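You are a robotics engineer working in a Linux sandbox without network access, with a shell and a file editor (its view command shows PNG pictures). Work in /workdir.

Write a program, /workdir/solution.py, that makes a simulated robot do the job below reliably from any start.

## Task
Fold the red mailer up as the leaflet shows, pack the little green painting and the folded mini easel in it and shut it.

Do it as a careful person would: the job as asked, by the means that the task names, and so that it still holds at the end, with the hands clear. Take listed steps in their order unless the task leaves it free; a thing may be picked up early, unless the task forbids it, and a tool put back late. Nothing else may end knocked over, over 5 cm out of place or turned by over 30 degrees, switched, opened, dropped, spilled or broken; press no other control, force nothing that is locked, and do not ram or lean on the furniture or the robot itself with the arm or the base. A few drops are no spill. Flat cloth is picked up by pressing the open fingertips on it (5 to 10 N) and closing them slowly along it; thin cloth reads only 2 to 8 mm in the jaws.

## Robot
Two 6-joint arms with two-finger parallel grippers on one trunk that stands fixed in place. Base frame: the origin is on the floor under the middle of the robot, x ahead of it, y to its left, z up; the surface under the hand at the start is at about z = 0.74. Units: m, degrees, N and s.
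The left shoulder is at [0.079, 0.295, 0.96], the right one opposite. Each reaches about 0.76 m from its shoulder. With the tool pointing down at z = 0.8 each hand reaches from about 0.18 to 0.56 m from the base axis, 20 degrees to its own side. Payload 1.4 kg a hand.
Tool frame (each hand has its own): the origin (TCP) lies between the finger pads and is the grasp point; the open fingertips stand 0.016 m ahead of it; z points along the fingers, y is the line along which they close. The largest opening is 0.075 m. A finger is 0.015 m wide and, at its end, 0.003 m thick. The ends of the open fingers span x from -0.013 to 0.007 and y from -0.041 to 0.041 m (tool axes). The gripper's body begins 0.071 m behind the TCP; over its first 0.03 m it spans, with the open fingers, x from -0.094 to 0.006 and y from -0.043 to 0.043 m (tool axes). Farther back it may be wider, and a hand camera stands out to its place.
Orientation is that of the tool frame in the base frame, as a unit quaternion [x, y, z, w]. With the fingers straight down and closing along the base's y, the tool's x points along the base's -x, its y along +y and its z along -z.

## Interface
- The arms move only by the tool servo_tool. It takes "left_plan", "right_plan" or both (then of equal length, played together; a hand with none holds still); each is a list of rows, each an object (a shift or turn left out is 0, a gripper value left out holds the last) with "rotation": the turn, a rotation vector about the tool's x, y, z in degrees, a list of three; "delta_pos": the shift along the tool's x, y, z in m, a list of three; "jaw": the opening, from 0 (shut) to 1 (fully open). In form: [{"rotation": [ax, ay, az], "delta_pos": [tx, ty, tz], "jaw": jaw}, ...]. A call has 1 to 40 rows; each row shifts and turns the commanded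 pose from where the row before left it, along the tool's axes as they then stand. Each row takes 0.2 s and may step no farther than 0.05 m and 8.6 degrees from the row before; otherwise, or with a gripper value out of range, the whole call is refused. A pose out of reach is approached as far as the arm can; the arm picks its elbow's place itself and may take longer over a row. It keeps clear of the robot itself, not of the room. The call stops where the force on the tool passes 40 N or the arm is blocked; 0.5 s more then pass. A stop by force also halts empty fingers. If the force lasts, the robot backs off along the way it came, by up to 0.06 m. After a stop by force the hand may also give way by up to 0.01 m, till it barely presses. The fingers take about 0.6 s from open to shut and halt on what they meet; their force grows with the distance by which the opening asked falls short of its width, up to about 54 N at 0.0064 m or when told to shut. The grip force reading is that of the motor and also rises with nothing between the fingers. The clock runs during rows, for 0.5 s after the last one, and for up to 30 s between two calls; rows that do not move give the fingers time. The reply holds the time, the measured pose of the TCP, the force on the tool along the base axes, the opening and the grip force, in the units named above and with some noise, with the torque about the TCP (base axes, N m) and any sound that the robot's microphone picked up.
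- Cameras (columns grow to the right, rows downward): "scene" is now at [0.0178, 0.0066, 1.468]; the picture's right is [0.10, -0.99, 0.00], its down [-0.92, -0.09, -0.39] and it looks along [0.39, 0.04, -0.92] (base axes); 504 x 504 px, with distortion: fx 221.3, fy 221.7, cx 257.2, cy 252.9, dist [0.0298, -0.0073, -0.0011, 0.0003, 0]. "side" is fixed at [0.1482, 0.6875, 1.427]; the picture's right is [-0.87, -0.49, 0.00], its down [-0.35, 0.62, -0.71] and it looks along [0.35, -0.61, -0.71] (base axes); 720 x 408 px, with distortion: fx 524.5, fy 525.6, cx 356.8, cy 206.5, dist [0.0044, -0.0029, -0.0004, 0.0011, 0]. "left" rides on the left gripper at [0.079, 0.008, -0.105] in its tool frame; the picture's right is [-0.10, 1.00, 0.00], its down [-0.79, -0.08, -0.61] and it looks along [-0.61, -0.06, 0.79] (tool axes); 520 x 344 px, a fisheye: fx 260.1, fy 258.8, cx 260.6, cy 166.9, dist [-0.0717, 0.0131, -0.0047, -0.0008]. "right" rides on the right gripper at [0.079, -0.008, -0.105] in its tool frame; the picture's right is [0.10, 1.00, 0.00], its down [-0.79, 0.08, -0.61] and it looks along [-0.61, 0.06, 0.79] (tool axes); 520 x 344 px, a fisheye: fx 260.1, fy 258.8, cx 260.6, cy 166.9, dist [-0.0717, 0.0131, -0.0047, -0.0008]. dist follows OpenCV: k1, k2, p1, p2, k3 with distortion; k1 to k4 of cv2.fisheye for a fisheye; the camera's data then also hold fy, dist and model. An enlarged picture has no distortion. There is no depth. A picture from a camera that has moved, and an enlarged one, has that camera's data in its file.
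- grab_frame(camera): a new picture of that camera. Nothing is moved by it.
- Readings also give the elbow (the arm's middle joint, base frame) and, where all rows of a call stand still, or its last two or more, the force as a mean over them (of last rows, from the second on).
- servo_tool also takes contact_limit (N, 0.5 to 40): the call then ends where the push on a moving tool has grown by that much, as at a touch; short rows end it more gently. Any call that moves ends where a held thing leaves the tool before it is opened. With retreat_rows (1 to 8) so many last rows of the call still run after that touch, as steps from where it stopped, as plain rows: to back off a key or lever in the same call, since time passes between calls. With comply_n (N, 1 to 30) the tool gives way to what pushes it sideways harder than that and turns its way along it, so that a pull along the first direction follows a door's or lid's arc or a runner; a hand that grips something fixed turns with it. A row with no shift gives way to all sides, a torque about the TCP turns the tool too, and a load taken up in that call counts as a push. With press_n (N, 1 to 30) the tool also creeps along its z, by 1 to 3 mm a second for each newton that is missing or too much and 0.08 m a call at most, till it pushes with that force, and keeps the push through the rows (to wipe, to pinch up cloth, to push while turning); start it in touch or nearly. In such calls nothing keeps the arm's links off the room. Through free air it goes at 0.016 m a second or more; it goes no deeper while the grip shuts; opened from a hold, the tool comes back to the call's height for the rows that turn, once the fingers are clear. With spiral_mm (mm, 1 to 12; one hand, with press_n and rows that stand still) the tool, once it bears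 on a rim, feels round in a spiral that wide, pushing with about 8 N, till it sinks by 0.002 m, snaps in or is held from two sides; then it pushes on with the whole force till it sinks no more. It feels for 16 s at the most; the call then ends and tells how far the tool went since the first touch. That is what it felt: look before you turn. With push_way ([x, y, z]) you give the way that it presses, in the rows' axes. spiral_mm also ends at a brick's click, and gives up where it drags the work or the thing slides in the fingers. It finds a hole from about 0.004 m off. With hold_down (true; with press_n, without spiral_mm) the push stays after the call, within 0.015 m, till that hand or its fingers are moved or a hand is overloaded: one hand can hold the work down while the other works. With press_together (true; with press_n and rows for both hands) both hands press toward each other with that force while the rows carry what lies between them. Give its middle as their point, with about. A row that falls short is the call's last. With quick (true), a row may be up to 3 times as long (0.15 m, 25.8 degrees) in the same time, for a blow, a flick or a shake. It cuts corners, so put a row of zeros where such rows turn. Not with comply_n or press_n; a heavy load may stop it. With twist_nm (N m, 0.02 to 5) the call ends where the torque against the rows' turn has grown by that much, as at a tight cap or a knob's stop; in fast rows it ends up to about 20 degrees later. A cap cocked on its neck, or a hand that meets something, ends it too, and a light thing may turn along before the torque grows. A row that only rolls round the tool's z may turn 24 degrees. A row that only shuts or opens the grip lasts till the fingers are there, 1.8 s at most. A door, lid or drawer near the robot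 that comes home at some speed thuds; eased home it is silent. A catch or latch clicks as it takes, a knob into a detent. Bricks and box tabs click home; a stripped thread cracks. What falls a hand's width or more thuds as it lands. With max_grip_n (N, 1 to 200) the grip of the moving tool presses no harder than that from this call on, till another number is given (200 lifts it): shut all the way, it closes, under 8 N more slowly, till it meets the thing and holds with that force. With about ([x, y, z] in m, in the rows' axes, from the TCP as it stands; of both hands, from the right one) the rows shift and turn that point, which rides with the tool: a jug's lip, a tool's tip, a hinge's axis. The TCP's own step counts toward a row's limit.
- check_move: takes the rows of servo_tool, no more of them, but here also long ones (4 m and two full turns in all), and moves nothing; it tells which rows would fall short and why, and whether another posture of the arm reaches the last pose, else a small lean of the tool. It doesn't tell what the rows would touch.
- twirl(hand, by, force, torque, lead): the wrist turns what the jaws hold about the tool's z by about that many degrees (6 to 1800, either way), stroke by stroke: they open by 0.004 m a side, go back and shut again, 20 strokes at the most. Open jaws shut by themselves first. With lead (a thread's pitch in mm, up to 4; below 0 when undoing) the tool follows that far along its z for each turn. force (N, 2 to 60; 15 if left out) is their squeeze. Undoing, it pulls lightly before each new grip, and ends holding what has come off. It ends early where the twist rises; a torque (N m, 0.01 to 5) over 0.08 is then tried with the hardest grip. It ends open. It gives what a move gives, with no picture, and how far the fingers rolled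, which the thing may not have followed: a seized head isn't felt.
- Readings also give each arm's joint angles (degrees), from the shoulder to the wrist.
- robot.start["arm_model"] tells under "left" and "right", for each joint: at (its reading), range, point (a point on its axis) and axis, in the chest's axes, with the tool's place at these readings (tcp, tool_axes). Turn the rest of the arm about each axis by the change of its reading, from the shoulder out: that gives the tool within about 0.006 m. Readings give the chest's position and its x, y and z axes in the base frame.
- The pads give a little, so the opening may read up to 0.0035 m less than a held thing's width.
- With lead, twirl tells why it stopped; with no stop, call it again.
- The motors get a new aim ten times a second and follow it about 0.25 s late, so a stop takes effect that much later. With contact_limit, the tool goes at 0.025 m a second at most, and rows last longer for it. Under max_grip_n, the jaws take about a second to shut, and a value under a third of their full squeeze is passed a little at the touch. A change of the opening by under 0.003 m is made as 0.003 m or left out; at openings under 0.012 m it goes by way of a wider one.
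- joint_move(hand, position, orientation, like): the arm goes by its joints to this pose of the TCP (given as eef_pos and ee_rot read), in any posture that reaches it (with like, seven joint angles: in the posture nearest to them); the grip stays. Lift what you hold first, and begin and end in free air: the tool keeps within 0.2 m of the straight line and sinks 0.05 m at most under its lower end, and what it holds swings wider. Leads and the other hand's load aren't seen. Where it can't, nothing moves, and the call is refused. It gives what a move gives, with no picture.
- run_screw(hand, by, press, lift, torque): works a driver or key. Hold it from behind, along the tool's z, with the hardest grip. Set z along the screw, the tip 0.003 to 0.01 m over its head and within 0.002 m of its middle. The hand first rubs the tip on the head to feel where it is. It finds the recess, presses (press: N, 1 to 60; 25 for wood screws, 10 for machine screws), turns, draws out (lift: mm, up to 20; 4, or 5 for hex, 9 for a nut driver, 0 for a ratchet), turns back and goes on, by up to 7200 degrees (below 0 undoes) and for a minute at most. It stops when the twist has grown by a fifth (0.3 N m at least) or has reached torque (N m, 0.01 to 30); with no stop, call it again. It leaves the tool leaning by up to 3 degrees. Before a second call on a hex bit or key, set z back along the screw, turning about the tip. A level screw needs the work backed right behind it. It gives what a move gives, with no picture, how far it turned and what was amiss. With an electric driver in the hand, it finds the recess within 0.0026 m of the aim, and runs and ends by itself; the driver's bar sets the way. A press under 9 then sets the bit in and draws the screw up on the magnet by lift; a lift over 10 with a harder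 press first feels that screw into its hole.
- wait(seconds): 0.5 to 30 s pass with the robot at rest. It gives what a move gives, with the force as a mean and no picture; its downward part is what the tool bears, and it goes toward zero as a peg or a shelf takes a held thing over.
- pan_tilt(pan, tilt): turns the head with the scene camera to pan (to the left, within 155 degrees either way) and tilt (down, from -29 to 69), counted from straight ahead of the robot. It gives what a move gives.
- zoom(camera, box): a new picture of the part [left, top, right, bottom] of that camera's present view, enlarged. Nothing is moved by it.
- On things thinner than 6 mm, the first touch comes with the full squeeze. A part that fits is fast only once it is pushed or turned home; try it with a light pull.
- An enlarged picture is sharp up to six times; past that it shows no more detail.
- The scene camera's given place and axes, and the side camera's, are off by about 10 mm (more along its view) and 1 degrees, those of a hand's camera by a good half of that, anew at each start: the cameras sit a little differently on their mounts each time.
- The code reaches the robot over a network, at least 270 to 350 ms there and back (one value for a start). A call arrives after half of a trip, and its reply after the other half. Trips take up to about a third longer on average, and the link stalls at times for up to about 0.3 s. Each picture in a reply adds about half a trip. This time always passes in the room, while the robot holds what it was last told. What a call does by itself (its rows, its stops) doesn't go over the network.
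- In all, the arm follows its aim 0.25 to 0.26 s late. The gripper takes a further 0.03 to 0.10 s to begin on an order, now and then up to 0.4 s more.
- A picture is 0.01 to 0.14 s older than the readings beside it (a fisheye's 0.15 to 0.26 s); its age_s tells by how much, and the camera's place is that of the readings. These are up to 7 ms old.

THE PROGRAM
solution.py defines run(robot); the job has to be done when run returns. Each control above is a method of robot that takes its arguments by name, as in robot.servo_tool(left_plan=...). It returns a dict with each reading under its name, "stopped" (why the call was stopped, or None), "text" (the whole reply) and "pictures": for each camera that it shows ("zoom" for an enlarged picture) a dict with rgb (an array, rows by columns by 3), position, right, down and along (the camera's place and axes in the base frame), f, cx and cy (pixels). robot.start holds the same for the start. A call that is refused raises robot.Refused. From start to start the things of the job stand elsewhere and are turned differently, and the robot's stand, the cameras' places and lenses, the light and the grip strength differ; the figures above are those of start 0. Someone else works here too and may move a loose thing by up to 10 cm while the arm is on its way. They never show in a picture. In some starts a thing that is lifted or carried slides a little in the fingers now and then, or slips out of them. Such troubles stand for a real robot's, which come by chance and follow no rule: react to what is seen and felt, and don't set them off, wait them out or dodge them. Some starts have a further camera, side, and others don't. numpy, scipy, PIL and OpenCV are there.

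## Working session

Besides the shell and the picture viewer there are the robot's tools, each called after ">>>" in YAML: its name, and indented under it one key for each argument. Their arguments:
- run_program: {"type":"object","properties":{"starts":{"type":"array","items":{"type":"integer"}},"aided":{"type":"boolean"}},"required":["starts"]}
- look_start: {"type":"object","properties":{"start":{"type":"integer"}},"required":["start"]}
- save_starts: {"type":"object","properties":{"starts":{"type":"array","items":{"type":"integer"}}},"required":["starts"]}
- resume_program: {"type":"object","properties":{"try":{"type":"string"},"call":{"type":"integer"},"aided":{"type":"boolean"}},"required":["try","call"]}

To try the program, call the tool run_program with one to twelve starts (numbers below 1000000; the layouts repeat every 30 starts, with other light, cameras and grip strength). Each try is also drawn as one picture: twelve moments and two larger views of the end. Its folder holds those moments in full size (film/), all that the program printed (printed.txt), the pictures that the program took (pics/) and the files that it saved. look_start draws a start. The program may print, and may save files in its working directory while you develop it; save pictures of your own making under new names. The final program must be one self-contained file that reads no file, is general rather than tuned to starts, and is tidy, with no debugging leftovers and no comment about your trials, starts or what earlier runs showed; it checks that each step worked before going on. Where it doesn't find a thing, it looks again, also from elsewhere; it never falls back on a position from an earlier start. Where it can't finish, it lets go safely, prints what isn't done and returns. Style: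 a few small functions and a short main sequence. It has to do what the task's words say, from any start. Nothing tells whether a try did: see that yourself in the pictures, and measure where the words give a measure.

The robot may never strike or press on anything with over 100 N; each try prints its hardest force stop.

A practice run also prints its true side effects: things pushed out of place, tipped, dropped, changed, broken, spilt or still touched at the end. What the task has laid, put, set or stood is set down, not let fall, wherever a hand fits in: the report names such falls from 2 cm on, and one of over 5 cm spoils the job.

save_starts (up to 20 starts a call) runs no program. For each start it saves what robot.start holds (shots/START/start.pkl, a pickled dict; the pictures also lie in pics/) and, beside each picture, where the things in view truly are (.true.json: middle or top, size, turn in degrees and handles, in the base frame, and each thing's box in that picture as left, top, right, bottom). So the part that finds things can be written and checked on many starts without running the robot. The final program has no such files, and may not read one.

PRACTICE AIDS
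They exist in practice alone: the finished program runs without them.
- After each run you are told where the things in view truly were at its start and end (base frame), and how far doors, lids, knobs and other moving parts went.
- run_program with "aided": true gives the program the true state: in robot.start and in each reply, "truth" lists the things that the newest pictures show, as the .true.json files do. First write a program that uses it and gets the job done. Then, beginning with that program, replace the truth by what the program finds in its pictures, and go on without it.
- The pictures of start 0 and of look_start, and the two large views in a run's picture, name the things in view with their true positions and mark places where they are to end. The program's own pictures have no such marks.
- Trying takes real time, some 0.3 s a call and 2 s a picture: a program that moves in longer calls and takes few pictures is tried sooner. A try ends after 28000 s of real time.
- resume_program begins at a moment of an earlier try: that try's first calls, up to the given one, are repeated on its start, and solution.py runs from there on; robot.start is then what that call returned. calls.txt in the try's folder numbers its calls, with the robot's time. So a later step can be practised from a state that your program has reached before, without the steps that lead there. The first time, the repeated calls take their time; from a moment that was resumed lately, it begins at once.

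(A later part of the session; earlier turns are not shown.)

```bash
cd /workdir && cat src/i_goods.py src/m_lid.py src/n_main.py
```

```text
# ---------------------------------------------------------------- moving the goods

CARRY = 30.0


def reaching(at, pitch, heading, **more):
    """Fingers pitched down along a heading, with the camera under them and their lowest corner at `at`."""
    z = cos(pitch) * cos(heading), cos(pitch) * sin(heading), -sin(pitch)
    return goal(at, z, -UP, point=(6, 0, 0), **more)


def locate(rig, item):
    """Where an item lies: seen from the head, first around where it was left, or else from the right hand."""
    arm = rig.right

    def views():
        if item.name in rig.left_at:
            yield "scene", rig.overhead(rig.left_at[item.name], 230), rig.left_at[item.name], 160
        yield "scene", rig.overhead((480, -190), 410), (480, -190), 410
        for heading in (30, 0, -30):
            centre = arm.points[0][:2] + 480 * np.array([cos(heading), sin(heading)])
            rig.fly({arm: reaching((*centre, TABLE + 260), 70, heading, gap=FULL_GAP)}, rest=2)
            yield arm.name, rig.hand_view(arm), centre, 240

    park(rig, arm)
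    for camera, view, *square in views():
        place = item.find(view, rig.tints[camera], *square)
        if place is not None:
            return place
    raise Failed(f"the {item.name} is nowhere to be seen")


def hovering(arm, g):
    return replace(g, at=g.at + 70 * UP - 15 * unit((g.at - arm.points[0]) * [1, 1, 0]))


def plan_grasp(arm, item, place):
    """The squarest grip within reach on an item lying there, and how far short of its middle that is.

    The best pitch is the one at which the hand will fit between the front wall and the lid."""
    radial = arm.bearing(place[:3, 3])
    along = radial + wrap(yaw_of(place) - radial, 180)
    shorts = [-hold * cos(along - yaw_of(place)) for hold in item.holds]
    ways = [(askew ** 2 / 6 + 45 * rank + 15 * choice, askew, short, pitch)
            for askew in range(-50, 51, 10) for rank, short in enumerate(shorts)
            for choice, pitch in enumerate((np.interp(short, (-23, 0, 23, 34), (49, 53, 66, 73)), 55, 48, 65, 80))]
    for bend, (_, askew, short, pitch) in product((37, 27, 15), sorted(ways)):
        g = reaching(place[:3, 3] - short * np.array([cos(along), sin(along), 0]), pitch, along + askew, gap=FULL_GAP)
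        if arm.reaches(g, hovering(arm, g), bend=bend):
            return g, short
    raise Failed(f"the {item.name} lies out of reach")


def descend(rig, arm, g):
    """Come down lightly on a goal, making up for how far aside the fingers are found above it."""
    rig.play({arm: [g.raised(42), g.raised(24)]}, 15)
    aside = (apply(arm.true_pose(), TIP) - g.at) * [1, 1, 0]
    rig.play({arm: [g.shifted(-aside).raised(5), g.shifted(-aside).pushing(-UP)]}, 10)
    log('down', aside[:2], apply(arm.true_pose(), TIP) - g.at, 'f', arm.force[2], end=' ')


def pick(rig, item, place):
    """Take an item up in the right hand; gives the hand's pitch, and how far short of the middle it grips."""
    arm = rig.right
    for _ in range(3):
        rig.fly({arm: hovering(arm, plan_grasp(arm, item, place)[0])}, rest=2)
        expected, place = place, item.find(rig.hand_view(arm), rig.tints[arm.name], place[:3, 3], 130)
        require(place is not None, f"the {item.name} is no longer where it was")
        if np.linalg.norm((place - expected)[:3, 3]) < 15:
            break
    g, short = plan_grasp(arm, item, place)
    descend(rig, arm, g)
    rig.grip(arm, 0, 7)
    if arm.gap > 44:    # only sides that are parallel bear a hard squeeze
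        rig.grip(arm, 0, 25)
    short += (g.at - apply(arm.true_pose(), TIP)) @ unit(g.R[:, 2] * [1, 1, 0])
    log(item.name, 'gap', arm.gap, 'short', short)
    rig.play({arm: [arm.goal.raised(CARRY)]}, 8)
    check_held(arm, item)
    return np.degrees(np.arcsin(-g.R[2, 2])), short


def check_held(arm, item):
    require(arm.gap > 15, f"the {item.name} is not in the hand")


def set_down(rig, arm, g):
    """Lower what the hand holds till it rests, and draw the fingers off it."""
    descend(rig, arm, g)
    require(arm.force[2] > 8 or apply(arm.true_pose(), TIP)[2] < g.at[2] + 20, "a hand cannot set down what it holds")
    rig.grip(arm, arm.gap + 8)
    rig.play({arm: [arm.goal.backed(25), arm.goal.backed(25).raised(70)]}, 15)


def put_aside(rig, item, y):
    """Lay an item down on the right, out of the way of the folding."""
    arm = rig.right
    pitch, short = pick(rig, item, locate(rig, item))
    for x in max(400, rig.near + 75) + np.arange(0, 61, 15):
        g = reaching((x - short, y, TABLE), pitch, arm.bearing((x, y)))
        if arm.reaches(g):
            break
    rig.fly({arm: g.raised(CARRY)})
    check_held(arm, item)
    set_down(rig, arm, g)
    rig.left_at[item.name] = g.at


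def corners_in_tray(rig, item, place):
    corners = apply(inverse(rig.box) @ place, np.vstack(item.bars))[:, :2]
    log('corners', corners.min(0), corners.max(0))
    return corners


def lies_in_tray(rig, item, place):
    """Whether an item lies where neither the lid's wings nor its flap will come down on it."""
    return (np.abs(corners_in_tray(rig, item, place) - (0, 8)) < (63, 56)).all()


def nudge_painting(rig, arm):
    """Push the painting on to the right, farther than the gripping fingers had room for."""
    corners = corners_in_tray(rig, PAINTING, locate(rig, PAINTING))
    edge, v = corners[:, 0].mean() - 26, corners[:, 1].mean() - 4
    if -45 < edge < 3 and abs(v) < 25:
        path = ((edge - 12, v - 10, 80), (edge - 12, v, 7), (2, v, 7), (-8, v, 12), (-8, v - 18, 90))
        rig.travel({arm: reaching(path[0], 53, 90)})
        rig.go(arm, *[reaching(at, 53, 90) for at in path[1:]], pace=12)


def lay_in_tray(rig, arm, item, place):
    def at(u, v, z):
        return reaching((u, min(v - short, v + 22), z), pitch, 90).moved(rig.box)

    pitch, short = pick(rig, item, place)
    if apply(inverse(rig.box), place[:3, 3])[0] > 150:    # stay low as long as can be, in case it slips
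        look(rig)
        rig.fly({arm: at(160, -10, CARRY)})
        check_held(arm, item)
        rig.play({arm: [at(135, -10, 80), at(item.berth[0], -10, 77)]}, 25)
    else:
        rig.play({arm: [arm.goal.raised(80 - CARRY)]}, 15)
        rig.fly({arm: at(item.berth[0], -10, 77)})
    rig.left_at[item.name] = rig.box[:3, 3]
    check_held(arm, item)
    set_down(rig, arm, at(*item.berth, CARD))
    park(rig, arm)
    look(rig)


def pack(rig, item):
    park(rig, *rig.arms)
    place = locate(rig, item)
    if not lies_in_tray(rig, item, place):
        lay_in_tray(rig, rig.right, item, place)
    if item is PAINTING:
        nudge_painting(rig, rig.right)
    require(lies_in_tray(rig, item, locate(rig, item)), f"the {item.name} does not lie in the mailer")


# ---------------------------------------------------------------- shutting the lid

def sideways(at, pitch, yaw=0, **more):
    """Fingers that come in from the side, with the camera under them."""
    return goal(at, (-cos(pitch) * cos(yaw), cos(pitch) * sin(yaw), -sin(pitch)), -UP, **more)


def outside(panel, spot, off=0, **angles):
    """A point this far off the outer face of a part of the lid, and the way into that face."""
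    at = on(panel, (*spot, -off), back=90, **angles)
    return at, on(panel, (*spot, 1 - off), back=90, **angles) - at


def pinch_lid(rig, arm):
    """Hold the upright lid by its edge, with the wing still flat."""
    g = sideways((66, 57, 105), 30, gap=40)
    rig.travel({arm: g.backed(95)})
    rig.go(arm, g, pace=15)
    rig.go(arm, g.opened(0), rest=2)
    rig.go(arm, g.opened(0).pushing(-8 * UP))
    require(1 < arm.gap < 5, "the lid is not between the fingers")


def pinch_wing(rig, arm):
    """Fold a wing flat on the lid with one finger, and end pinching both with the other behind."""
    def at(angle, off=1):
        point, inward = outside("right wing", (np.interp(angle, (90, 170), (116, 106)), 169), off, wing=angle)
        gap = min(62, 66 - point[1]) if angle > 90 else 56
        return sideways(point, 26, push=3 * inward * (angle < 130 and off == 1), gap=gap, point=(0, gap / 2 + 1, 0))

    first, pinch = rig.angles[arm.name + " wing"], sideways((61, 54, 105), 22)
    rig.travel({arm: at(first, 18).backed(35)})
    rig.go(arm, at(first, 18), *map(at, np.arange(150, first - 15, -15)[::-1]), pinch, pinch.pushing(-10 * UP), rest=2)
    require(3 < arm.gap < 9, f"the {arm.name} wing is not folded onto the lid")
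    rig.angles[arm.name + " wing"] = 172


def let_go_lid(rig, arm):
    rig.grip(arm, 20)
    rig.go(arm, rig.aim(arm).raised(0), sideways((66, 30, 107), 24, gap=FULL_GAP), pace=12)
    rig.go(arm, sideways((150, 30, 140), 30, gap=FULL_GAP), pace=20)
    rig.angles[arm.name + " wing"] = min(rig.angles[arm.name + " wing"], 103)
    look(rig)


def hold_top(rig, arm):
    """Bear on the top of a side wall, clear of the lid's way."""
    g = goal((81, -12, 62), (-sin(50), 0, -cos(50)))
    rig.travel({arm: g.backed(40).raised(30)})
    rig.go(arm, g.raised(10), g, pace=8)
    rig.press(arm, g, 18)


def let_go_top(rig, arm):
    rig.go(arm, rig.aim(arm).raised(4), rig.aim(arm).raised(4).backed(40), pace=8)


def guide(rig, arm, *goals):
    """Go through the goals one by one, making up for how far the fingers trailed at the last."""
    lead = np.zeros(3)
    for g in goals:
        rig.go(arm, g.shifted(lead), pace=8)
        lead = np.clip(lead - 0.8 * (rig.tip(arm) - g.at), -15, 15)


def lid_hand(at, lean, gap, finger, push, pitch=45):
    R = spin(U * lean)
    return goal(at, R @ (-cos(pitch), 0, -sin(pitch)), R @ -UP, push, gap, (6, finger * gap / 2, 0))


def by_flap(flap, force, off=0):
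    """A finger behind the flap. The hand lies flat, since its wrist then gives least to a sideways push."""
    point, inward = outside("flap", (-15, 263), off, flap=flap)
    return lid_hand(point, np.interp(flap, (20, 116), (5, -14)), 58, 1, force * inward, 25)


def by_both(lid):
    """One finger on the lid, and the other keeping the flap bent in."""
    low, in_flap = outside("flap", (-15, 259), lid=lid, flap=116)
    high, in_lid = outside("lid", (-15, np.interp(lid, (5, 60), (200, 185))), lid=lid)
    span = high - low
    g = lid_hand(high, np.degrees(np.arctan2(span[2], span[1])), np.linalg.norm(span), -1, 5 * in_flap + 3 * in_lid,
                 np.interp(lid, (0, 55), (25, 45)))
    return replace(g, contact=(6, 0, 0))


def by_lid(lid, force):
    point, inward = outside("lid", (-15, 185), lid=lid)
    return lid_hand(point, 3, 62, -1, force * inward)


def fold_flap(rig, arm):
    """Bend the tuck flap in past square, and end with one finger on it and the other behind the lid."""
    look(rig, {"flap": rig.angles["flap"]})
    rest = max(rig.angles["flap"], 0)
    first = by_flap(rest / 3, 0, 20)
    rig.travel({arm: first.shifted(130 * U)})
    rig.go(arm, first, pace=30)
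    rig.go(arm, *[by_flap(a, np.interp(a, (60, 116), (9, 6)) * ramp(a, rest - 1, 1.8 * rest + 10))
                  for a in np.linspace(rest / 3, 116, 10)], pace=5)
    guide(rig, arm, by_both(0), by_both(0))
    require(np.linalg.norm(rig.tip(arm) - by_both(0).at) < 14, "the tuck flap does not bend")
    confirm(rig, {"flap": 112})


def tuck(rig, arm):
    """Bring the lid down with the flap bent in behind the front wall, and press it home."""
    other = rig.other(arm)
    rig.angles.update(lid=90, flap=90)
    guide(rig, arm, *map(by_both, (5, 17, 30, 42, 52, 60, 66, 70)))
    rig.go(arm, by_lid(71, 6), pace=6)
    let_go_top(rig, other)
    rig.go(arm, by_lid(90, 15), pace=6)
    rise(rig, arm)
    rise(rig, other)


def open_lid(rig, arm):
    """Stand a lid that has sprung halfway open upright again."""
    def at(lid, u=45):
        return goal(on("lid", (u, 231, 38), back=90, lid=lid), (-cos(35), 0, -sin(35)))

    first = min(rig.angles["lid"], 55) + 8
    hold_top(rig, rig.other(arm))
    rig.travel({arm: at(first, 130)})
    rig.go(arm, *map(at, np.linspace(first, -12, 8)), rest=2)
    rig.go(arm, at(15), at(15, 130), pace=20)
    rise(rig, *rig.arms)
    look(rig, {"lid": 0})
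    require(rig.angles["lid"] < 12, "the lid does not open again")


def press_lid(rig, arm):
    rig.travel({arm: by_lid(70, 0).raised(40)})
    rig.go(arm, by_lid(70, 0), by_lid(90, 20), pace=6)
    rise(rig, arm)


def fold_lid(rig):
    """Fold the wings and the tuck flap in, and bring the lid down."""
    left, right = rig.left, rig.right
    if rig.angles["lid"] > 12:
        open_lid(rig, right)
    straighten_tray(rig, right)
    if rig.angles["left wing"] < 45:
        pinch_lid(rig, left)
        pinch_wing(rig, right)
        let_go_lid(rig, left)
        pinch_wing(rig, left)
        let_go_lid(rig, right)
    else:
        hold_top(rig, right)
        pinch_wing(rig, left)
        let_go_top(rig, right)
        rise(rig, right)
        rig.angles.update(lid=3, flap=52)
    fold_flap(rig, right)
    let_go_lid(rig, left)
    hold_top(rig, left)
    tuck(rig, right)


def check_shut(rig):
    """Look from above that nothing sticks out, and from the side that the lid stays down."""
    confirm(rig, {"flap": 90, "left wing": 90, "right wing": 90})
    rig.travel({rig.right: sideways((200, 0, 110), 40, gap=FULL_GAP)})
    rig.go(rig.right, rig.aim(rig.right), rest=2)
    rig.angles["lid"] = scan_crease(rig.hand_view(rig.right), rig.box, rig.angles, "lid")
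    log('lid', rig.angles["lid"])
    require(rig.angles["lid"] > 87, "the lid does not stay shut")


def shut_lid(rig):
    rise(rig, *rig.arms)
    look(rig)
    if rig.angles["lid"] > 70:
        press_lid(rig, rig.right)
    else:
        fold_lid(rig)
    check_shut(rig)


# ---------------------------------------------------------------- the job

def let_go(rig):
    """Set down or release whatever the hands hold, and take them away."""
    for arm in sorted(rig.arms, key=lambda arm: -arm.goal.push[2]):
        g = arm.goal
        if g.gap == 0 and arm.gap > 20:
            set_down(rig, arm, g.raised(TABLE + 4 - g.at[2]))
        elif g.at[2] < TABLE + 100 or np.linalg.norm(g.push):
            rig.play({arm: [arm.nearest(g.raised(3), arm.aimed)]}, 7)
            rig.grip(arm, max(g.gap, 24))
            g = arm.goal.backed(70)
            rig.play({arm: [arm.nearest(g.raised(lift), arm.aimed) for lift in (6, 60)]}, 15)
    park(rig, *rig.arms)


def sprung_back(angles):
    """About where the creases that have been folded come to rest when they are let go."""
    rests = {"lid": 50, "flap": 55, "left wing": 103, "right wing": 103}
    if angles["right outer"] < 80:
        rests["back"] = 38
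    return {name: min(angles[name], rest) for name, rest in rests.items() if angles[name] > 8}


def attempt(rig, step, *args, tries=5):
    """Do a step, which raises Failed unless it has worked; if so, let go, look again and retry."""
    for _ in range(tries - 1):
        try:
            return step(rig, *args)
        except Failed as complaint:
            print(f"Trying again: {complaint}.")
        let_go(rig)
        look(rig, sprung_back(rig.angles))
    return step(rig, *args)


def make_room(rig):
    find_blank(rig)
    attempt(rig, calibrate_arms)
    survey_table(rig)
    attempt(rig, put_aside, PAINTING, -480)
    attempt(rig, put_aside, EASEL, -390)
    survey_table(rig)
    attempt(rig, drag_blank, work_place(rig, ASIDE))
    attempt(rig, calibrate_arms)


def fold_tray(rig):
    attempt(rig, stand_front)
    for step, arm in product((fold_front_ear, fold_back_ear, curl_side), rig.arms):
        attempt(rig, step, arm)
    attempt(rig, fold_first_side)
    attempt(rig, fold_second_side)


def pack_goods(rig):
    for item in (PAINTING, EASEL):
        attempt(rig, pack, item)


def shut_mailer(rig):
    attempt(rig, shut_lid)


def run(robot):
    rig = Rig(robot)
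    undone = ["folding the mailer", "packing the painting and the easel", "shutting the lid"]
    try:
        make_room(rig)
        for stage in (fold_tray, pack_goods, shut_mailer):
            stage(rig)
            undone.pop(0)
    except Failed as complaint:
        print(f"Not done: {', '.join(undone)}, because {complaint}.")
    try:
        let_go(rig)
    except Failed as complaint:
        print(f"The hands could not be taken away, because {complaint}.")
```

```bash
cd /workdir && cat src/c_model.py src/d_rig.py src/g_items.py src/j_drag.py; cat tmp/g.py; cat tmp/t.py; cat mk2
```

```text
# ---------------------------------------------------------------- the mailer

CARD = 2.8
BLANK_MIDDLE = np.array([0.0, 54.0, 0.0])
GYRATION = 145.0


@dataclass
class Panel:
    """A flat part of the blank: its outline, and the crease that joins it to its parent."""
    parent: str
    pivot: tuple
    outward: tuple
    outline: np.ndarray


def blank_panels():
    def both_halves(half):
        half = np.array(half, float)
        return np.vstack([half, half[::-1] * [-1, 1]])

    ear = np.array([(85, 59.5), (134, 59.5), (137, 63), (137, 98), (112, 112), (85, 113.5)])
    wing = np.array([(77.5, 117), (92, 122), (106, 134), (117, 148), (127, 165), (127, 201), (77.5, 218)])
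    flap = [(72.5, 225), (72.5, 256), (70.8, 264.4), (66.1, 271.6), (58.9, 276.3), (50.5, 278)]
    panels = {
        "base": Panel("", (0, 0), (0, 0), both_halves([(88.2, -56.5), (88.2, 56.5)])),
        "front": Panel("base", (0, -56.5), (0, -1), both_halves([(4, -105.8), (9, -110), (10.5, -115.5), (85, -115.5), (85, -56.5)])),
        "back": Panel("base", (0, 56.5), (0, 1), both_halves([(85, 56.5), (85, 115.7)])),
        "lid": Panel("back", (0, 115.7), (0, 1), both_halves([(77.5, 115.7), (77.5, 225)])),
        "flap": Panel("lid", (0, 225), (0, 1), both_halves(flap)),
    }
    for side, s in (("right", 1), ("left", -1)):
        for name, parent, crease, outline in (
                ("front ear", "front", 85, ear[::-1] * [1, -1]),
                ("back ear", "back", 85, ear),
                ("wing", "lid", 77.5, wing),
                ("outer", "base", 88.2, [(88.2, -57.3), (147.2, -57.3), (147.2, 57.3), (88.2, 57.3)]),
                ("top", side + " outer", 147.2, [(147.2, -53.5), (154, -53.5), (154, 53.5), (147.2, 53.5)]),
                ("inner", side + " top", 154, [(154, -53.5), (210.5, -50.5), (210.5, 50.5), (154, 53.5)])):
            panels[f"{side} {name}"] = Panel(parent, (s * crease, 0), (s, 0), (np.array(outline) * [s, 1])[::s])
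    return panels


PANELS = blank_panels()
CREASES = list(PANELS)[1:]


def hinged(pivot, outward, angle):
    R, pivot = spin(np.array([outward[1], -outward[0], 0]) * angle), np.array([*pivot, CARD / 2])
    return pose(R, pivot - R @ pivot)


def folded(angles):
    """For each panel, the transform from the flat blank to its place at these crease angles.

    The angle of the base tells how far the whole has rocked over onto its back wall."""
    places = {"base": hinged(PANELS["back"].pivot, (0, -1), angles.get("base", 0))}
    for name in CREASES:
        panel = PANELS[name]
        places[name] = places[panel.parent] @ hinged(panel.pivot, panel.outward, angles[name])
    return places
# ---------------------------------------------------------------- moving

FORCE_CEILING = 30.0


def mirrored(g, side):
    flip, swap = np.array([side, 1, 1]), np.array([1, side, 1])
    return Goal(g.at * flip, g.R * flip[:, None] * swap, g.push * flip, g.gap, g.contact * swap)


class Rig:
    """The robot, and what is known of the mailer: its frame `box`, its crease angles and which of them are settled."""

    def __init__(self, robot):
        self.robot = robot
        self.right, self.left = self.arms = [Arm(name, robot.start) for name in ("right", "left")]
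        self.box, self.angles, self.settled = np.eye(4), dict.fromkeys(CREASES, 0.0), {}
        self.head, self.correction, self.tints = robot.start["pictures"]["scene"], np.eye(4), {}
        self.heard, self.near, self.far, self.worked, self.left_at = "", 0, 0, set(), {}

    def other(self, arm):
        return self.left if arm is self.right else self.right

    def take(self, reply):
        for arm in self.arms:
            arm.read(reply)
        self.heard += reply["text"]
        return reply

    def send(self, paths):
        """Play one call's worth of goals, and return why the robot stopped, if it did."""
        before = {arm: vars(arm).copy() for arm in paths}
        try:
            rows = {arm.name + "_plan": [arm.row(g) for g in path] for arm, path in paths.items()}
            reply = self.take(self.robot.servo_tool(**rows))
        except (Failed, self.robot.Refused) as error:
            for arm, state in before.items():
                vars(arm).update(state)
            raise Failed(str(error)) from error
        for arm in paths:
            arm.adrift |= "out of reach" in reply["text"]
        short = max(map(float, re.findall(r"short by (\d+\.\d+) m", reply["text"])), default=0)
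        return reply["stopped"] or ("a hand cannot get where it should" if short > 0.012 else None)

    def play(self, plans, pace, rest=0, patience=4):
        """Take the arms through their goals (base frame) together, then stand for `rest` rows."""
        paths = {arm: arm.path(goals, pace) for arm, goals in plans.items()}
        length = max(map(len, paths.values())) + rest
        paths = {arm: path + path[-1:] * (length - len(path)) for arm, path in paths.items()}
        for first in range(0, length, 40):
            stop = self.send({arm: path[first:first + 40] for arm, path in paths.items()})
            if stop:
                row = min(first + min(map(int, re.findall(r"row (\d+)", stop)), default=1), length) - 1
                self.regain({arm: paths[arm][row] if arm in paths else arm.goal for arm in self.arms}, stop, patience)
                self.play({arm: path[row:] for arm, path in paths.items()}, pace, 0, patience - 1)
                return

    def regain(self, goals, stop, patience):
        """Take up the pushes that a stop has ended, more gently, unless a hand has run into something."""
        for arm, g in goals.items():
            arm.anchor(g.gap)
            arm.effort *= 0.8 if "force" in stop and arm.name in stop else 1
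        pressing = any(arm.name in stop and np.linalg.norm(g.push) > 5 for arm, g in goals.items())
        require(patience and (pressing or "held thing" in stop), stop)
        self.play({arm: [g] for arm, g in goals.items()}, 12, patience=patience - 1)

    def grip(self, arm, gap, force=200):
        """Move the jaws alone; they keep to this squeeze till the next such call."""
        self.take(self.robot.servo_tool(**{arm.name + "_plan": [{"jaw": gap / FULL_GAP}]}, max_grip_n=force))
        arm.goal = arm.goal.opened(gap)

    def placed(self, arm, goals):
        return [mirrored(g, arm.side).moved(self.box) for g in goals]

    def go(self, arm, *goals, pace=10, rest=0):
        self.play({arm: self.placed(arm, goals)}, pace, rest)

    def press(self, arm, g, force, pace=8, rest=0):
        """Bear down at a goal with this force, or with less where the robot's limit is near."""
        self.go(arm, g.pushing(g.push - force / 2 * UP), pace=pace)
        spare = (FORCE_CEILING - np.linalg.norm(arm.force)) / 1.2
        self.go(arm, g.pushing(g.push - min(force, force / 2 + spare) * UP), pace=pace, rest=rest)

    def travel(self, ends):
        self.fly({arm: self.placed(arm, [g])[0] for arm, g in ends.items()})

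    def fly(self, ends, rest=0):
        """Take the arms through free air to these goals (base frame)."""
        self.play({arm: arm.detour(arm.goal, g) for arm, g in ends.items()}, 40, rest)
        for arm in ends:
            if arm.adrift or np.linalg.norm(apply(arm.true_pose(), TIP) - arm.goal.at) > 6:
                self.reset(arm)

    def reset(self, arm):
        """Send the commanded pose outright, since rows only say how it changes."""
        self.take(self.robot.joint_move(
            hand=arm.name, position=(arm.command[:3, 3] / 1000).tolist(), like=np.insert(arm.q, 2, 0).tolist(),
            orientation=Rotation.from_matrix(arm.command[:3, :3]).as_quat().tolist()))
        arm.adrift, arm.effort = False, 1.0

    def aim(self, arm):
        """The arm's present goal, in the terms that `go` takes."""
        return mirrored(arm.goal.moved(inverse(self.box)), arm.side)

    def tip(self, arm, point=(0, 0, 0)):
        """Where the fingertips are measured to be, in the terms that `go` takes."""
        point = TIP + np.multiply(point, [1, arm.side, 1])
        return apply(inverse(self.box) @ arm.true_pose(), point) * [arm.side, 1, 1]

    def picture(self, camera):
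        return self.robot.grab_frame(camera=camera)["pictures"][camera]

    def overhead(self, centre, half):
        """An enlarged view from the head of a square of the table."""
        corners = View(self.head, self.correction).pixels(level_grid(centre, half, half)).reshape(-1, 2)
        corners = corners.clip(0, self.head["rgb"].shape[1::-1])
        reply = self.robot.zoom(camera="scene", box=[*corners.min(0).tolist(), *corners.max(0).tolist()])
        return View(reply["pictures"]["zoom"], self.correction)

    def hand_view(self, arm):
        view = View(self.picture(arm.name))
        view.pose = arm.true_pose() @ arm.mount
        return view


# ---------------------------------------------------------------- seeing the table and the goods

def tint(rgb):
    """Logarithms of red over green and of green over blue: a colour cast only shifts them."""
    return -np.diff(np.log(rgb + 8))


def table_tint(view, box):
    """The tint of the green table around the flat blank."""
    rgb = view.plan(level_grid(apply(box, BLANK_MIDDLE), 230, 4))
    tints = tint(rgb[(redness(rgb) < 0.15) & (rgb[..., 1] > 80)])
    return np.median(tints[tints @ [1, -1] <= np.percentile(tints @ [1, -1], 60)], 0)


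def lime(red, yellow):
    return ramp(yellow, 0.08, 0.35) * ramp(red, 0.36, 0.26)


def wood(red, yellow):
    return ramp(yellow, 0.02, 0.14) * ramp(red, 0.15, 0.3) * ramp(red, 0.85, 0.65) * ramp(yellow - red, 0.35, 0.15)


def bar(a, b, width, bottom, top):
    """The corners of a level bar from a to b."""
    side = unit(np.subtract(b, a))[::-1] * [width / 2, -width / 2]
    return np.array([(*(end + s * side), z) for end in (a, b) for s in (1, -1) for z in (bottom, top)])


@dataclass
class Item:
    """A thing to pack. Its length lies along its own x; it is gripped across, at the first x of `holds` in reach."""
    name: str
    colour: callable
    bars: list
    holds: tuple
    berth: tuple

    def find(self, view, table, centre, half):
        """Its pose on the table within a square, or None."""
        def shadows(yaw):
            return [view.shadow(apply(planar(*centre[:2], yaw, TABLE), b)) - centre[:2] for b in self.bars]

        for half in (half, 110):
            grid = level_grid(centre, half, max(1, half / 150))
            rgb = view.plan(grid)
            evidence = self.colour(*np.moveaxis(tint(rgb) - table, -1, 0)) * ramp(rgb[..., 1], 40, 70)
            score, centre, yaw = best_match(evidence.astype(np.float32), grid, shadows, range(0, 360, 4), rim=7)
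        return planar(*centre[:2], yaw, TABLE) if score > 0.33 else None


PAINTING = Item("painting", lime, [bar((-37.5, 0), (37.5, 0), 52, 0, 17)], (0, 14, -14, 30, -30), (24, -3))
EASEL = Item("easel", wood, [bar((-45, 17.5), (45, 8), 7, 0, 9), bar((-45, -17.5), (45, -8), 7, 0, 9),
                             bar((-42, 0), (42, 0), 7, 0, 9), bar((-23, -24), (-23, 24), 7, 9, 18),
                             bar((23, -14), (23, 14), 7, 9, 15)], (-23, 23, -34, 34), (-30, 3))


# ---------------------------------------------------------------- making room

ASIDE, FAR_ASIDE = 40, 105    # how far it is moved to the right, for the left hand to work clear of what stands there


def survey_table(rig):
    """See how far from the robot the table begins, and where it stops being free behind the blank."""
    park(rig, *rig.arms)
    grid = level_grid((500, WORK_PLACE[1, 3]), 380, 4)[:, 65:-65]
    rgb = rig.overhead(grid.mean((0, 1)), 380).plan(grid)
    bare = np.linalg.norm(tint(cv2.blur(rgb, (3, 3))) - rig.tints["scene"], axis=-1) < 0.1
    free = cv2.medianBlur(np.uint8(bare | (redness(rgb) > 0.1)), 7).mean(1) > 0.85
    blocked, middle = grid[~free, 0, 0], apply(rig.box, BLANK_MIDDLE)[0]
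    rig.near = blocked[blocked < middle - 120].max(initial=rig.near)
    rig.far = blocked[blocked > middle + 120].min(initial=900)


def work_place(rig, aside=0):
    """Where the mailer is to lie: within both hands' reach, and as far as can be on the free table."""
    place = pose(p=(0, -aside, 0)) @ WORK_PLACE
    place[0, 3] = np.clip(max(min(place[0, 3], rig.far - 300), rig.near + 108), 380, 408)
    return place


def trail(box, handle, shift, turn):
    """The way to pull a point of the blank for it to trail toward a shift and turn, and what is left."""
    points, middle = [apply(box, handle)], apply(box, BLANK_MIDDLE)
    for _ in range(8):
        lever = np.cross(UP, points[-1] - middle)
        step = shift + np.radians(turn) * lever
        step /= max(1, np.linalg.norm(step) / 18)
        turned = lever @ step / (GYRATION ** 2 + lever @ lever)
        moved = step - turned * lever
        middle, shift, turn = middle + moved, shift - moved, turn - np.degrees(turned)
        points.append(points[-1] + step)
    return points, np.hypot(np.linalg.norm(shift), GYRATION * np.radians(turn))


def plan_drag(rig, shift, turn, weight):
    """The arm and the goals of the best pull within reach."""
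    flat = [panel for name, panel in PANELS.items() if folded(rig.angles)[name][2, 2] > cos(15)]
    handles = [BLANK_MIDDLE + CARD * UP + 25 * unit(shift) @ rig.box[:3, :3]]
    handles += [(*(panel.outline.min(0) + panel.outline.max(0)) / 2, CARD) for panel in flat]
    for share, pitch in ((1, 78), (1, 62), (0.5, 78), (0.5, 62)):
        ways = [trail(rig.box, handle, share * shift, share * turn) for handle in handles]
        for points, _ in sorted(ways, key=lambda way: way[1]):
            push = 3 * unit(points[-1] - points[0]) - weight * UP
            for arm in sorted(rig.arms, key=lambda arm: np.linalg.norm(points[-1] - arm.points[1])):
                goals = [reaching(point, pitch, arm.bearing(point), push=push) for point in points]
                if np.min(points, 0)[0] > rig.near + 30 and arm.reaches(goals[0].raised(70), goals[-1].raised(70), *goals):
                    return arm, goals
    raise Failed("the mailer lies out of reach")


def lies_at(rig, place, slack):
    return np.linalg.norm(np.r_[(place - rig.box)[:2, 3], wrap(yaw_of(place) - yaw_of(rig.box))] / (12, 16, 4)) < slack


def drag_blank(rig, place):
    """Slide the blank to its place under the fingertips: first along, then round."""
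    weight, before = 8, np.inf
    for _ in range(20):
        park(rig, *rig.arms)
        look(rig)
        if lies_at(rig, place, 1):
            return
        shift, turn = apply(place, BLANK_MIDDLE) - apply(rig.box, BLANK_MIDDLE), wrap(yaw_of(place) - yaw_of(rig.box))
        left = np.hypot(np.linalg.norm(shift), GYRATION * np.radians(turn))
        weight, before = min(14, weight + 2 * (left > 0.85 * before)), left
        arm, goals = plan_drag(rig, 1.25 * shift, 1.25 * turn * (np.linalg.norm(shift) < 70), weight)
        rig.fly({arm: goals[0].raised(70)})
        rig.play({arm: [goals[0].raised(6), replace(goals[0], push=-weight * UP)]}, 12)
        rig.play({arm: goals}, 20)
        log(f'{arm.name[0]}{weight}:{left:.0f}', end=' ')
        rig.play({arm: [goals[-1].raised(70)]}, 20)
    raise Failed("the mailer does not slide to where both hands can fold it")


def keep_in_reach(rig):
    place = work_place(rig, ASIDE)
    if not lies_at(rig, place, 2):
        drag_blank(rig, place)
    rise(rig, *rig.arms)
import sys
exec(open('dev/sim.py').read())
def look(rig,e=()): true_look(rig)
def keep_in_reach(rig,*a): rise(rig,*rig.arms)
def mk(seed=0,err=0,my=1.,verbose=True,box=(395,10,-91),**ang):
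    A={n:ang.get(short(n),0.) for n in CREASES}
    s=Sim(box,A,seed,err,my,mu=ang.get("mu",1.),items=False,verbose=verbose);rig=Rig(s);look(rig);park(rig,*rig.arms);rise(rig,*rig.arms);return s,rig
def trace(rig):
    p=rig.play
    def g(*a,**k): p(*a,**k);note(rig,sys._getframe(2).f_code.co_name)
    rig.play=g
def do(rig,f,*a):
    try: f(rig,*a)
    except Failed as e: print('FAILED',e)
    note(rig,'== '+f.__name__)
def fine(s,rig,n=4):
    p=rig.send
    def g(paths):
        for i in range(0,len(list(paths.values())[0]),n):
            r=p({a:q[i:i+n] for a,q in paths.items()})
            for a in paths:
                if rig.other(a).goal.push.any(): s.note(str(rig.tip(a).round()))
        return r
    rig.send=g
if __name__=='__main__' and len(sys.argv)>1: exec(sys.argv[1])
attempt.__kwdefaults__['tries']=3
#!/bin/sh
cd /workdir; cat src/*.py dev/harness.py "$@" > solution.py; python3 -c "exec(open('solution.py').read())"
```

```bash
cd /workdir && for s in 124 141 121; do echo == $s; grep -nE "drawn|clamped|alone|raised|rolled|stroke" runs/111_start$s/log.txt | head -12 | cut -c1-230; done; cat dev/h2.py | head -70
```

```text
== 124
31:   drawn back=90 rbe=80 lt=5 | R[6 -8 -10] f[0 0 5] g0.0 L[2 -1 -1] f[6 -4 26] g0.0
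40:   clamped lfe=91 | R[5 -5 -7] f[0 -1 2] g0.0 L[2 -2 -4] f[1 -2 23] g2.2
42:   alone  | R[-2 -1 -1] f[0 -3 -1] g0.0 L[2 -2 -4] f[2 -4 23] g2.2
43:   raised ro=80 rt=8 ri=20 | R[-2 -2 2] f[0 1 1] g49.6 L[2 -1 -4] f[1 -3 21] g2.2
44:   rolled rfe=90 rbe=90 ro=90 rt=67 ri=113 | R[0 2 -1] f[-3 3 0] g8.4 L[1 -1 -4] f[0 -3 20] g2.2
45:   stroke  | R[-1 -2 -3] f[0 0 13] g9.4 L[1 -1 -4] f[2 -2 19] g2.2
46:   stroke rt=63 ri=116 | R[0 -4 0] f[2 -4 28] g8.5 L[1 0 -4] f[1 -2 19] g2.2
47:   stroke  | R[0 -4 -2] f[-1 -1 20] g9.4 L[1 0 -4] f[1 -2 20] g2.2
48:   stroke  | R[1 -3 0] f[2 -6 27] g8.5 L[1 0 -4] f[0 0 18] g2.2
51:   drawn back=49 rbe=99 ro=57 rt=38 ri=71 | R[2 34 14] f[0 5 14] g0.0 L[0 -5 0] f[7 -5 26] g0.0
== 141
32:   drawn back=92 rbe=83 lt=2 | R[6 -7 -10] f[0 0 5] g0.0 L[0 -5 0] f[6 -4 26] g0.0
39:   clamped  | R[6 -8 -10] f[0 1 1] g0.0 L[1 -4 -3] f[2 -3 21] g2.3
41:   alone  | R[1 1 0] f[0 -3 0] g0.0 L[1 -4 -4] f[2 -2 22] g2.3
42:   raised ro=80 rt=8 ri=17 | R[-3 -5 -1] f[0 2 -1] g49.8 L[1 -4 -3] f[1 -2 21] g2.3
43:   rolled front=92 rfe=90 rbe=90 ro=90 rt=64 ri=116 | R[-1 2 0] f[-5 4 -5] g8.4 L[1 -4 -3] f[2 -3 21] g2.3
44:   stroke  | R[0 0 -2] f[0 -2 16] g9.1 L[1 -3 -3] f[1 -3 20] g2.3
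45:   stroke rt=60 ri=119 | R[0 -4 1] f[1 -4 27] g8.6 L[1 -3 -3] f[2 0 18] g2.3
46:   stroke  | R[0 -3 -5] f[-1 -1 17] g9.3 L[0 -3 -4] f[2 -2 20] g2.3
47:   stroke  | R[1 -2 -4] f[-1 1 9] g9.3 L[0 -3 -4] f[2 -2 20] g2.3
50:   drawn back=49 rbe=94 ro=53 rt=36 ri=74 | R[7 35 13] f[1 7 13] g0.0 L[-2 -7 -1] f[5 -5 27] g0.0
== 121
31:   drawn back=92 rbe=85 lt=2 | R[4 -6 -10] f[0 -1 8] g0.0 L[1 -4 0] f[5 -3 26] g0.0
38:   clamped lfe=91 | R[4 -5 -9] f[0 0 2] g0.0 L[2 -3 -4] f[4 -8 24] g2.2
40:   alone  | R[-1 1 -1] f[0 -2 -1] g0.0 L[2 -3 -4] f[2 -3 21] g2.2
41:   raised rbe=91 ro=82 rt=7 ri=18 | R[-6 -2 0] f[0 -1 0] g49.6 L[2 -2 -4] f[1 -3 20] g2.1
42:   rolled rfe=90 ro=90 rt=70 ri=110 | R[-1 2 1] f[-1 0 0] g8.4 L[2 -2 -4] f[2 -3 22] g2.1
44:   stroke rt=81 ri=100 | R[-1 1 -2] f[0 0 14] g9.5 L[2 -2 -3] f[0 -2 19] g2.1
46:   raised rt=93 ri=87 lfe=97 lo=72 lt=9 li=20 | R[4 -4 -2] f[3 0 7] g8.7 L[-4 1 2] f[4 -3 1] g49.6
47:   rolled lfe=90 lo=90 lt=70 li=110 | R[2 -4 -2] f[1 0 3] g8.7 L[-9 6 5] f[-3 1 5] g9.7
49:   stroke lt=80 li=100 | R[0 -4 -2] f[1 0 2] g8.7 L[-7 4 -1] f[-2 -1 15] g9.9
import sys,os
FALLBACK=True
_look=look
def look(rig,expected=()):
    tag=sys._getframe(1).f_code.co_name;tag=sys._getframe(2).f_code.co_name if tag=='confirm' else tag
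    z=rig.robot.zoom;got=[]
    class P:
        def zoom(s,**k): got.append(z(**k));return got[-1]
    before=rig.box,dict(rig.angles);rob,rig.robot=rig.robot,P();err=None
    try: _look(rig,expected)
    except Failed as e: err=e
    rig.robot=rob;rig.cams={'scene':rig.head}
    rig.looks=getattr(rig,'looks',0)+1;A={};B=None;E=''
    if got[-1].get('truth'):
        B,A,tilt=true_state(rig,got[-1])
        if tag=='calibrate_arms' or not hasattr(rig,'W0'): rig.W0=inverse(rig.correction)@rig.box@inverse(B)
        rig.W=rig.correction@rig.W0
        if tilt is not None:
            B=rig.W@B;D=inverse(B)@rig.box
            if np.abs(D[:2,3]).max()>2.5 or abs(yaw_of(D))>1.6 or tilt>1: E+=' ERR %.0f %.0f y%.0f t%d'%(*D[:2,3],yaw_of(D),tilt)
            if FALLBACK and np.abs(D[:2,3]).max()>5 and tag!='drag_blank': rig.box=B;E+=' FALLBACK'
        E+=''.join(' %s:%.0f/%.0f'%(short(n),rig.angles[n],A[n]) for n in A if abs(A[n]-rig.angles[n])>(3 if n in('front','back') else 12))
    pickle.dump((tag,[g['pictures']['zoom'] for g in got],rig.correction,before,dict(expected),(rig.box,dict(rig.angles)),(B,A)),open('look_%02d.pkl'%rig.looks,'wb'))
    D=inverse(before[0])@rig.box
    if tag not in('drag_blank','calibrate_arms'): print('#%d'%rig.looks,tag,'%.0f %.0f y%.0f'%(*D[:2,3],yaw_of(D)),'*'*(len(got)>1),' '.join('%s=%.0f'%(short(n),a) for n,a in rig.angles.items() if abs(a-before[1][n])>5),E,'| g %.0f %.0f f %.0f %.0f'%(rig.right.gap,rig.left.gap,FMAX.pop('r',0),FMAX.pop('l',0)))
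    if err: raise err
def note(rig,tag,cam=None,**k):
    hs=' '.join('%s%s f%s g%.1f'%(a.name[0].upper(),(rig.tip(a)-rig.aim(a).at).round().astype(int),(rig.box[:3,:3].T@a.force*[a.side,1,1]).round().astype(int),a.gap) for a in rig.arms)
    for c in (cam or '-').split(): r=zoom_at(rig,c,**k) if c=='scene' else rig.robot.wait(seconds=.5) if c=='-' else rig.robot.grab_frame(camera=c)
    A=true_state(rig,r)[1] if r.get('truth') else {}
    print('  ',tag,' '.join('%s=%.0f'%(short(n),A[n]) for n in CREASES if n in A and abs(A[n]-SEEN.get(n,0))>(.9 if n in("front","back") else 3) and not SEEN.update({n:A[n]})),'|',re.sub(r'\[ +','[',re.sub(' +',' ',hs)))
def _saving(f):
    def g(rig,*a):
        try: save(rig,f.__name__)
        except Exception as e: print('save',e)
        return f(rig,*a)
    return g
for _n in ('put_aside','fold_tray','fold_front_ear','fold_first_side','fold_second_side','pack_goods','shut_lid','tuck'): globals()[_n]=_saving(globals()[_n])
import builtins
def print(*a,**k):
    with open('log.txt','a') as f: builtins.print(*a,**k,file=f)
    if a and str(a[0]).startswith(('Trying','Not done','FAILED','The hands')): builtins.print(*a,**k)
```

```bash
cd /workdir && head -12 runs/111_start134/log.txt | cut -c1-420; grep -n "stop" runs/111_start134/calls.txt | head -3 | cut -c1-300; for s in 121 129 130 139 145 122; do grep -oE "down \[[^]]*\] \[[^]]*\] f [-0-9.]+" runs/111_start$s/log.txt | sed -E 's/down \[[^]]*\] \[(.*)\] f/\1 f/' | awk '{printf "%s/%s  ", $3, $5}'; echo; done
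```

```text
down [-1.8  0. ] [ 0.  -0.2 -1.2] f 0.1 painting gap 51.5 short -0.96
   >> stopped in row 3 (right hand): the force on the tool passed its limit at 40 N (the readings are from after the stop); the commanded pose is now the measured one
Trying again: stopped in row 3 (right hand): the force on the tool passed its limit at 40 N (the readings are from after the stop); the commanded pose is now the measured one.
down [-8.3  3.8] [ 9.6 -7.1  5.3] f 16.7 #3 attempt -0 -0 y-0    | g 74 75 f 19 5
down [-3.2  2.5] [-0.   0.4 -1.7] f 2.6 painting gap 51.7 short -2.01
down [-3.9  2.1] [ 1.6  0.3 -1.6] f 3.0 down [-3.6  0.4] [0.9 1.  0. ] f 1.3 easel gap 47.2 short 20.54
down [-4.2  0.7] [-0.4  0.1 -1. ] f 9.6 r8:42    pre  | R[4 -5 1] f[5 -12 17] g0.0 L[3 -3 -2] f[2 1 25] g0.0
   pried front=12 | R[-5 26 -7] f[1 -3 1] g0.0 L[3 -3 -2] f[3 2 24] g0.0
   pre  | R[5 -5 1] f[5 -12 18] g0.0 L[3 -3 -2] f[4 1 24] g0.0
   >> stopped in row 3 (left hand): the force on the tool passed its limit at 40 N (the readings are from after the stop); the commanded pose is now the measured onet: 345.8
   pried front=58 | R[5 3 -5] f[1 -7 3] g0.0 L[2 -3 -1] f[4 2 25] g0.0
#8 curl_front 0 2 y0  front=28  | g 0 0 f 22 26
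-1.1/0.9  -0.9/1.9  -1.2/0.5  -1.6/4.3  -1.4/6.3  0.3/3.2  -1.5/6.8  1./4.8  
-0.9/4.6  -1.9/3.9  -0.7/1.7  -1.6/1.2  -1.4/6.0  -0./6.3  -0.3/0.6  1.7/3.6  
0.3/1.6  -1.3/3.4  -1.4/5.8  -0.9/3.9  -2.5/13.1  -0.5/7.8  -1.1/1.3  0.3/9.3  
-0.1/6.3  0.8/6.0  -0.3/2.2  -0.7/0.6  2.3/5.4  -0.5/7.9  1.2/4.3  1./1.1  2./5.9  
-1.2/8.0  -1./10.7  -0.2/8.5  -0.8/5.6  -0.3/3.8  -0./5.0  -0.1/7.7  -0.8/11.1  0.9/6.6  
-1.4/1.0  -1.1/5.0  -0.7/0.3  -0.6/1.0  -0.7/7.8  0.9/5.4  -0.9/1.1  0.5/9.2  
```

```bash
cd /workdir && sed -n '/^def scan_crease/,$p' src/f_track.py; grep -n "settled" src/*.py | cut -c1-140
```

```text
def scan_crease(view, box, angles, name):
    """The angle of one crease at which the mailer's outline fits best; in doubt, the given one."""
    evidence = mailer_evidence(view.rgb)

    def merit(angle):
        mask = np.zeros(evidence.shape, np.uint8)
        for corners in panel_corners(box, {**angles, name: angle}):
            cv2.fillPoly(mask, [np.int32(view.pixels(corners) * 16)], 1, shift=4)
        return evidence[mask > 0].sum() - 3 * abs(angle - angles[name])

    tried = angles[name] + np.arange(-120, 61, 4)
    return max(tried[(tried > -4) & (tried < 125)], key=merit)


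def measure_mailer(view, box, angles, loose, settled):
    """The share of the rim that is borne out, the pose and the angles, with the loose creases anywhere."""
    box = fit_mailer(view, box, angles, (14, 7), {})[0]
    for name in loose:
        angles = {**angles, name: scan_crease(view, box, angles, name)}
    slack = {name: 8 for name in CREASES if name in loose or angles[name] > 5 and name not in settled}
    box, angles = fit_mailer(view, box, angles, (6, 3, 2), slack)
    found, sought = support(view, box, angles)
    return found / max(sought, 1), box, angles


def best_match(evidence, grid, shape, yaws, rim=0):
    """The score, place and yaw at which polygons, given by shape(yaw), cover the most evidence.

    With a rim (mm), evidence that close around them counts against the place."""
    step, best = grid[1, 0, 0] - grid[0, 0, 0], (-np.inf,)
    for yaw in yaws:
        polygons = [p[:, 1::-1] / step for p in shape(yaw)]
        half = int(max(np.abs(p).max() for p in polygons) + rim / step) + 2
        mask = np.zeros((2 * half + 1,) * 2, np.float32)
        for p in polygons:
            cv2.fillPoly(mask, [np.int32((p + half) * 16)], 1, shift=4)
        around = cv2.dilate(mask, cv2.getStructuringElement(cv2.MORPH_ELLIPSE, (2 * int(rim / step) + 1,) * 2)) - mask
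        score = cv2.filter2D(evidence, -1, (mask - around / 2) / mask.sum(), borderType=cv2.BORDER_CONSTANT)
        if score.max() > best[0]:
            best = score.max(), grid[np.unravel_index(score.argmax(), score.shape)], yaw
    return best


def search_mailer(view, near, angles, yaws):
    """A rough pose for the mailer, from where the picture is red."""
    grid = level_grid(near, 520, 4)

    def shadows(yaw):
        return [view.shadow(corners) - near[:2] for corners in panel_corners(planar(*near[:2], yaw, TABLE), angles)]

    score, place, yaw = best_match(mailer_evidence(view.plan(grid)), grid, shadows, yaws)
    return planar(*place[:2], yaw, TABLE), score
src/d_rig.py:12:    """The robot, and what is known of the mailer: its frame `box`, its crease angles and which of them are settled."""
src/d_rig.py:17:        self.box, self.angles, self.settled = np.eye(4), dict.fromkeys(CREASES, 0.0), {}
src/f_track.py:163:def measure_mailer(view, box, angles, loose, settled):
src/f_track.py:168:    slack = {name: 8 for name in CREASES if name in loose or angles[name] > 5 and name not in settled}
src/h_survey.py:92:    angles, near = {**rig.angles, **rig.settled, **expected}, rig.box[:3, 3]
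src/h_survey.py:94:    fits = [measure_mailer(view, rig.box, angles, expected, rig.settled)]
src/h_survey.py:98:        fits.append(measure_mailer(rig.overhead(apply(box, (0, 110, 0)), 265), box, angles, expected, rig.settled))
src/k_crease.py:109:    rig.settled.update({"front": 90, "left front ear": -38, "right front ear": -38})
src/k_crease.py:133:    rig.settled[arm.name + " front ear"] = 96 if pinched else 40
src/l_tray.py:148:    rig.settled.update(zip(parts, (90, 84, 96, 90, 90)))
src/l_tray.py:189:    rig.settled["back"] = 89
```

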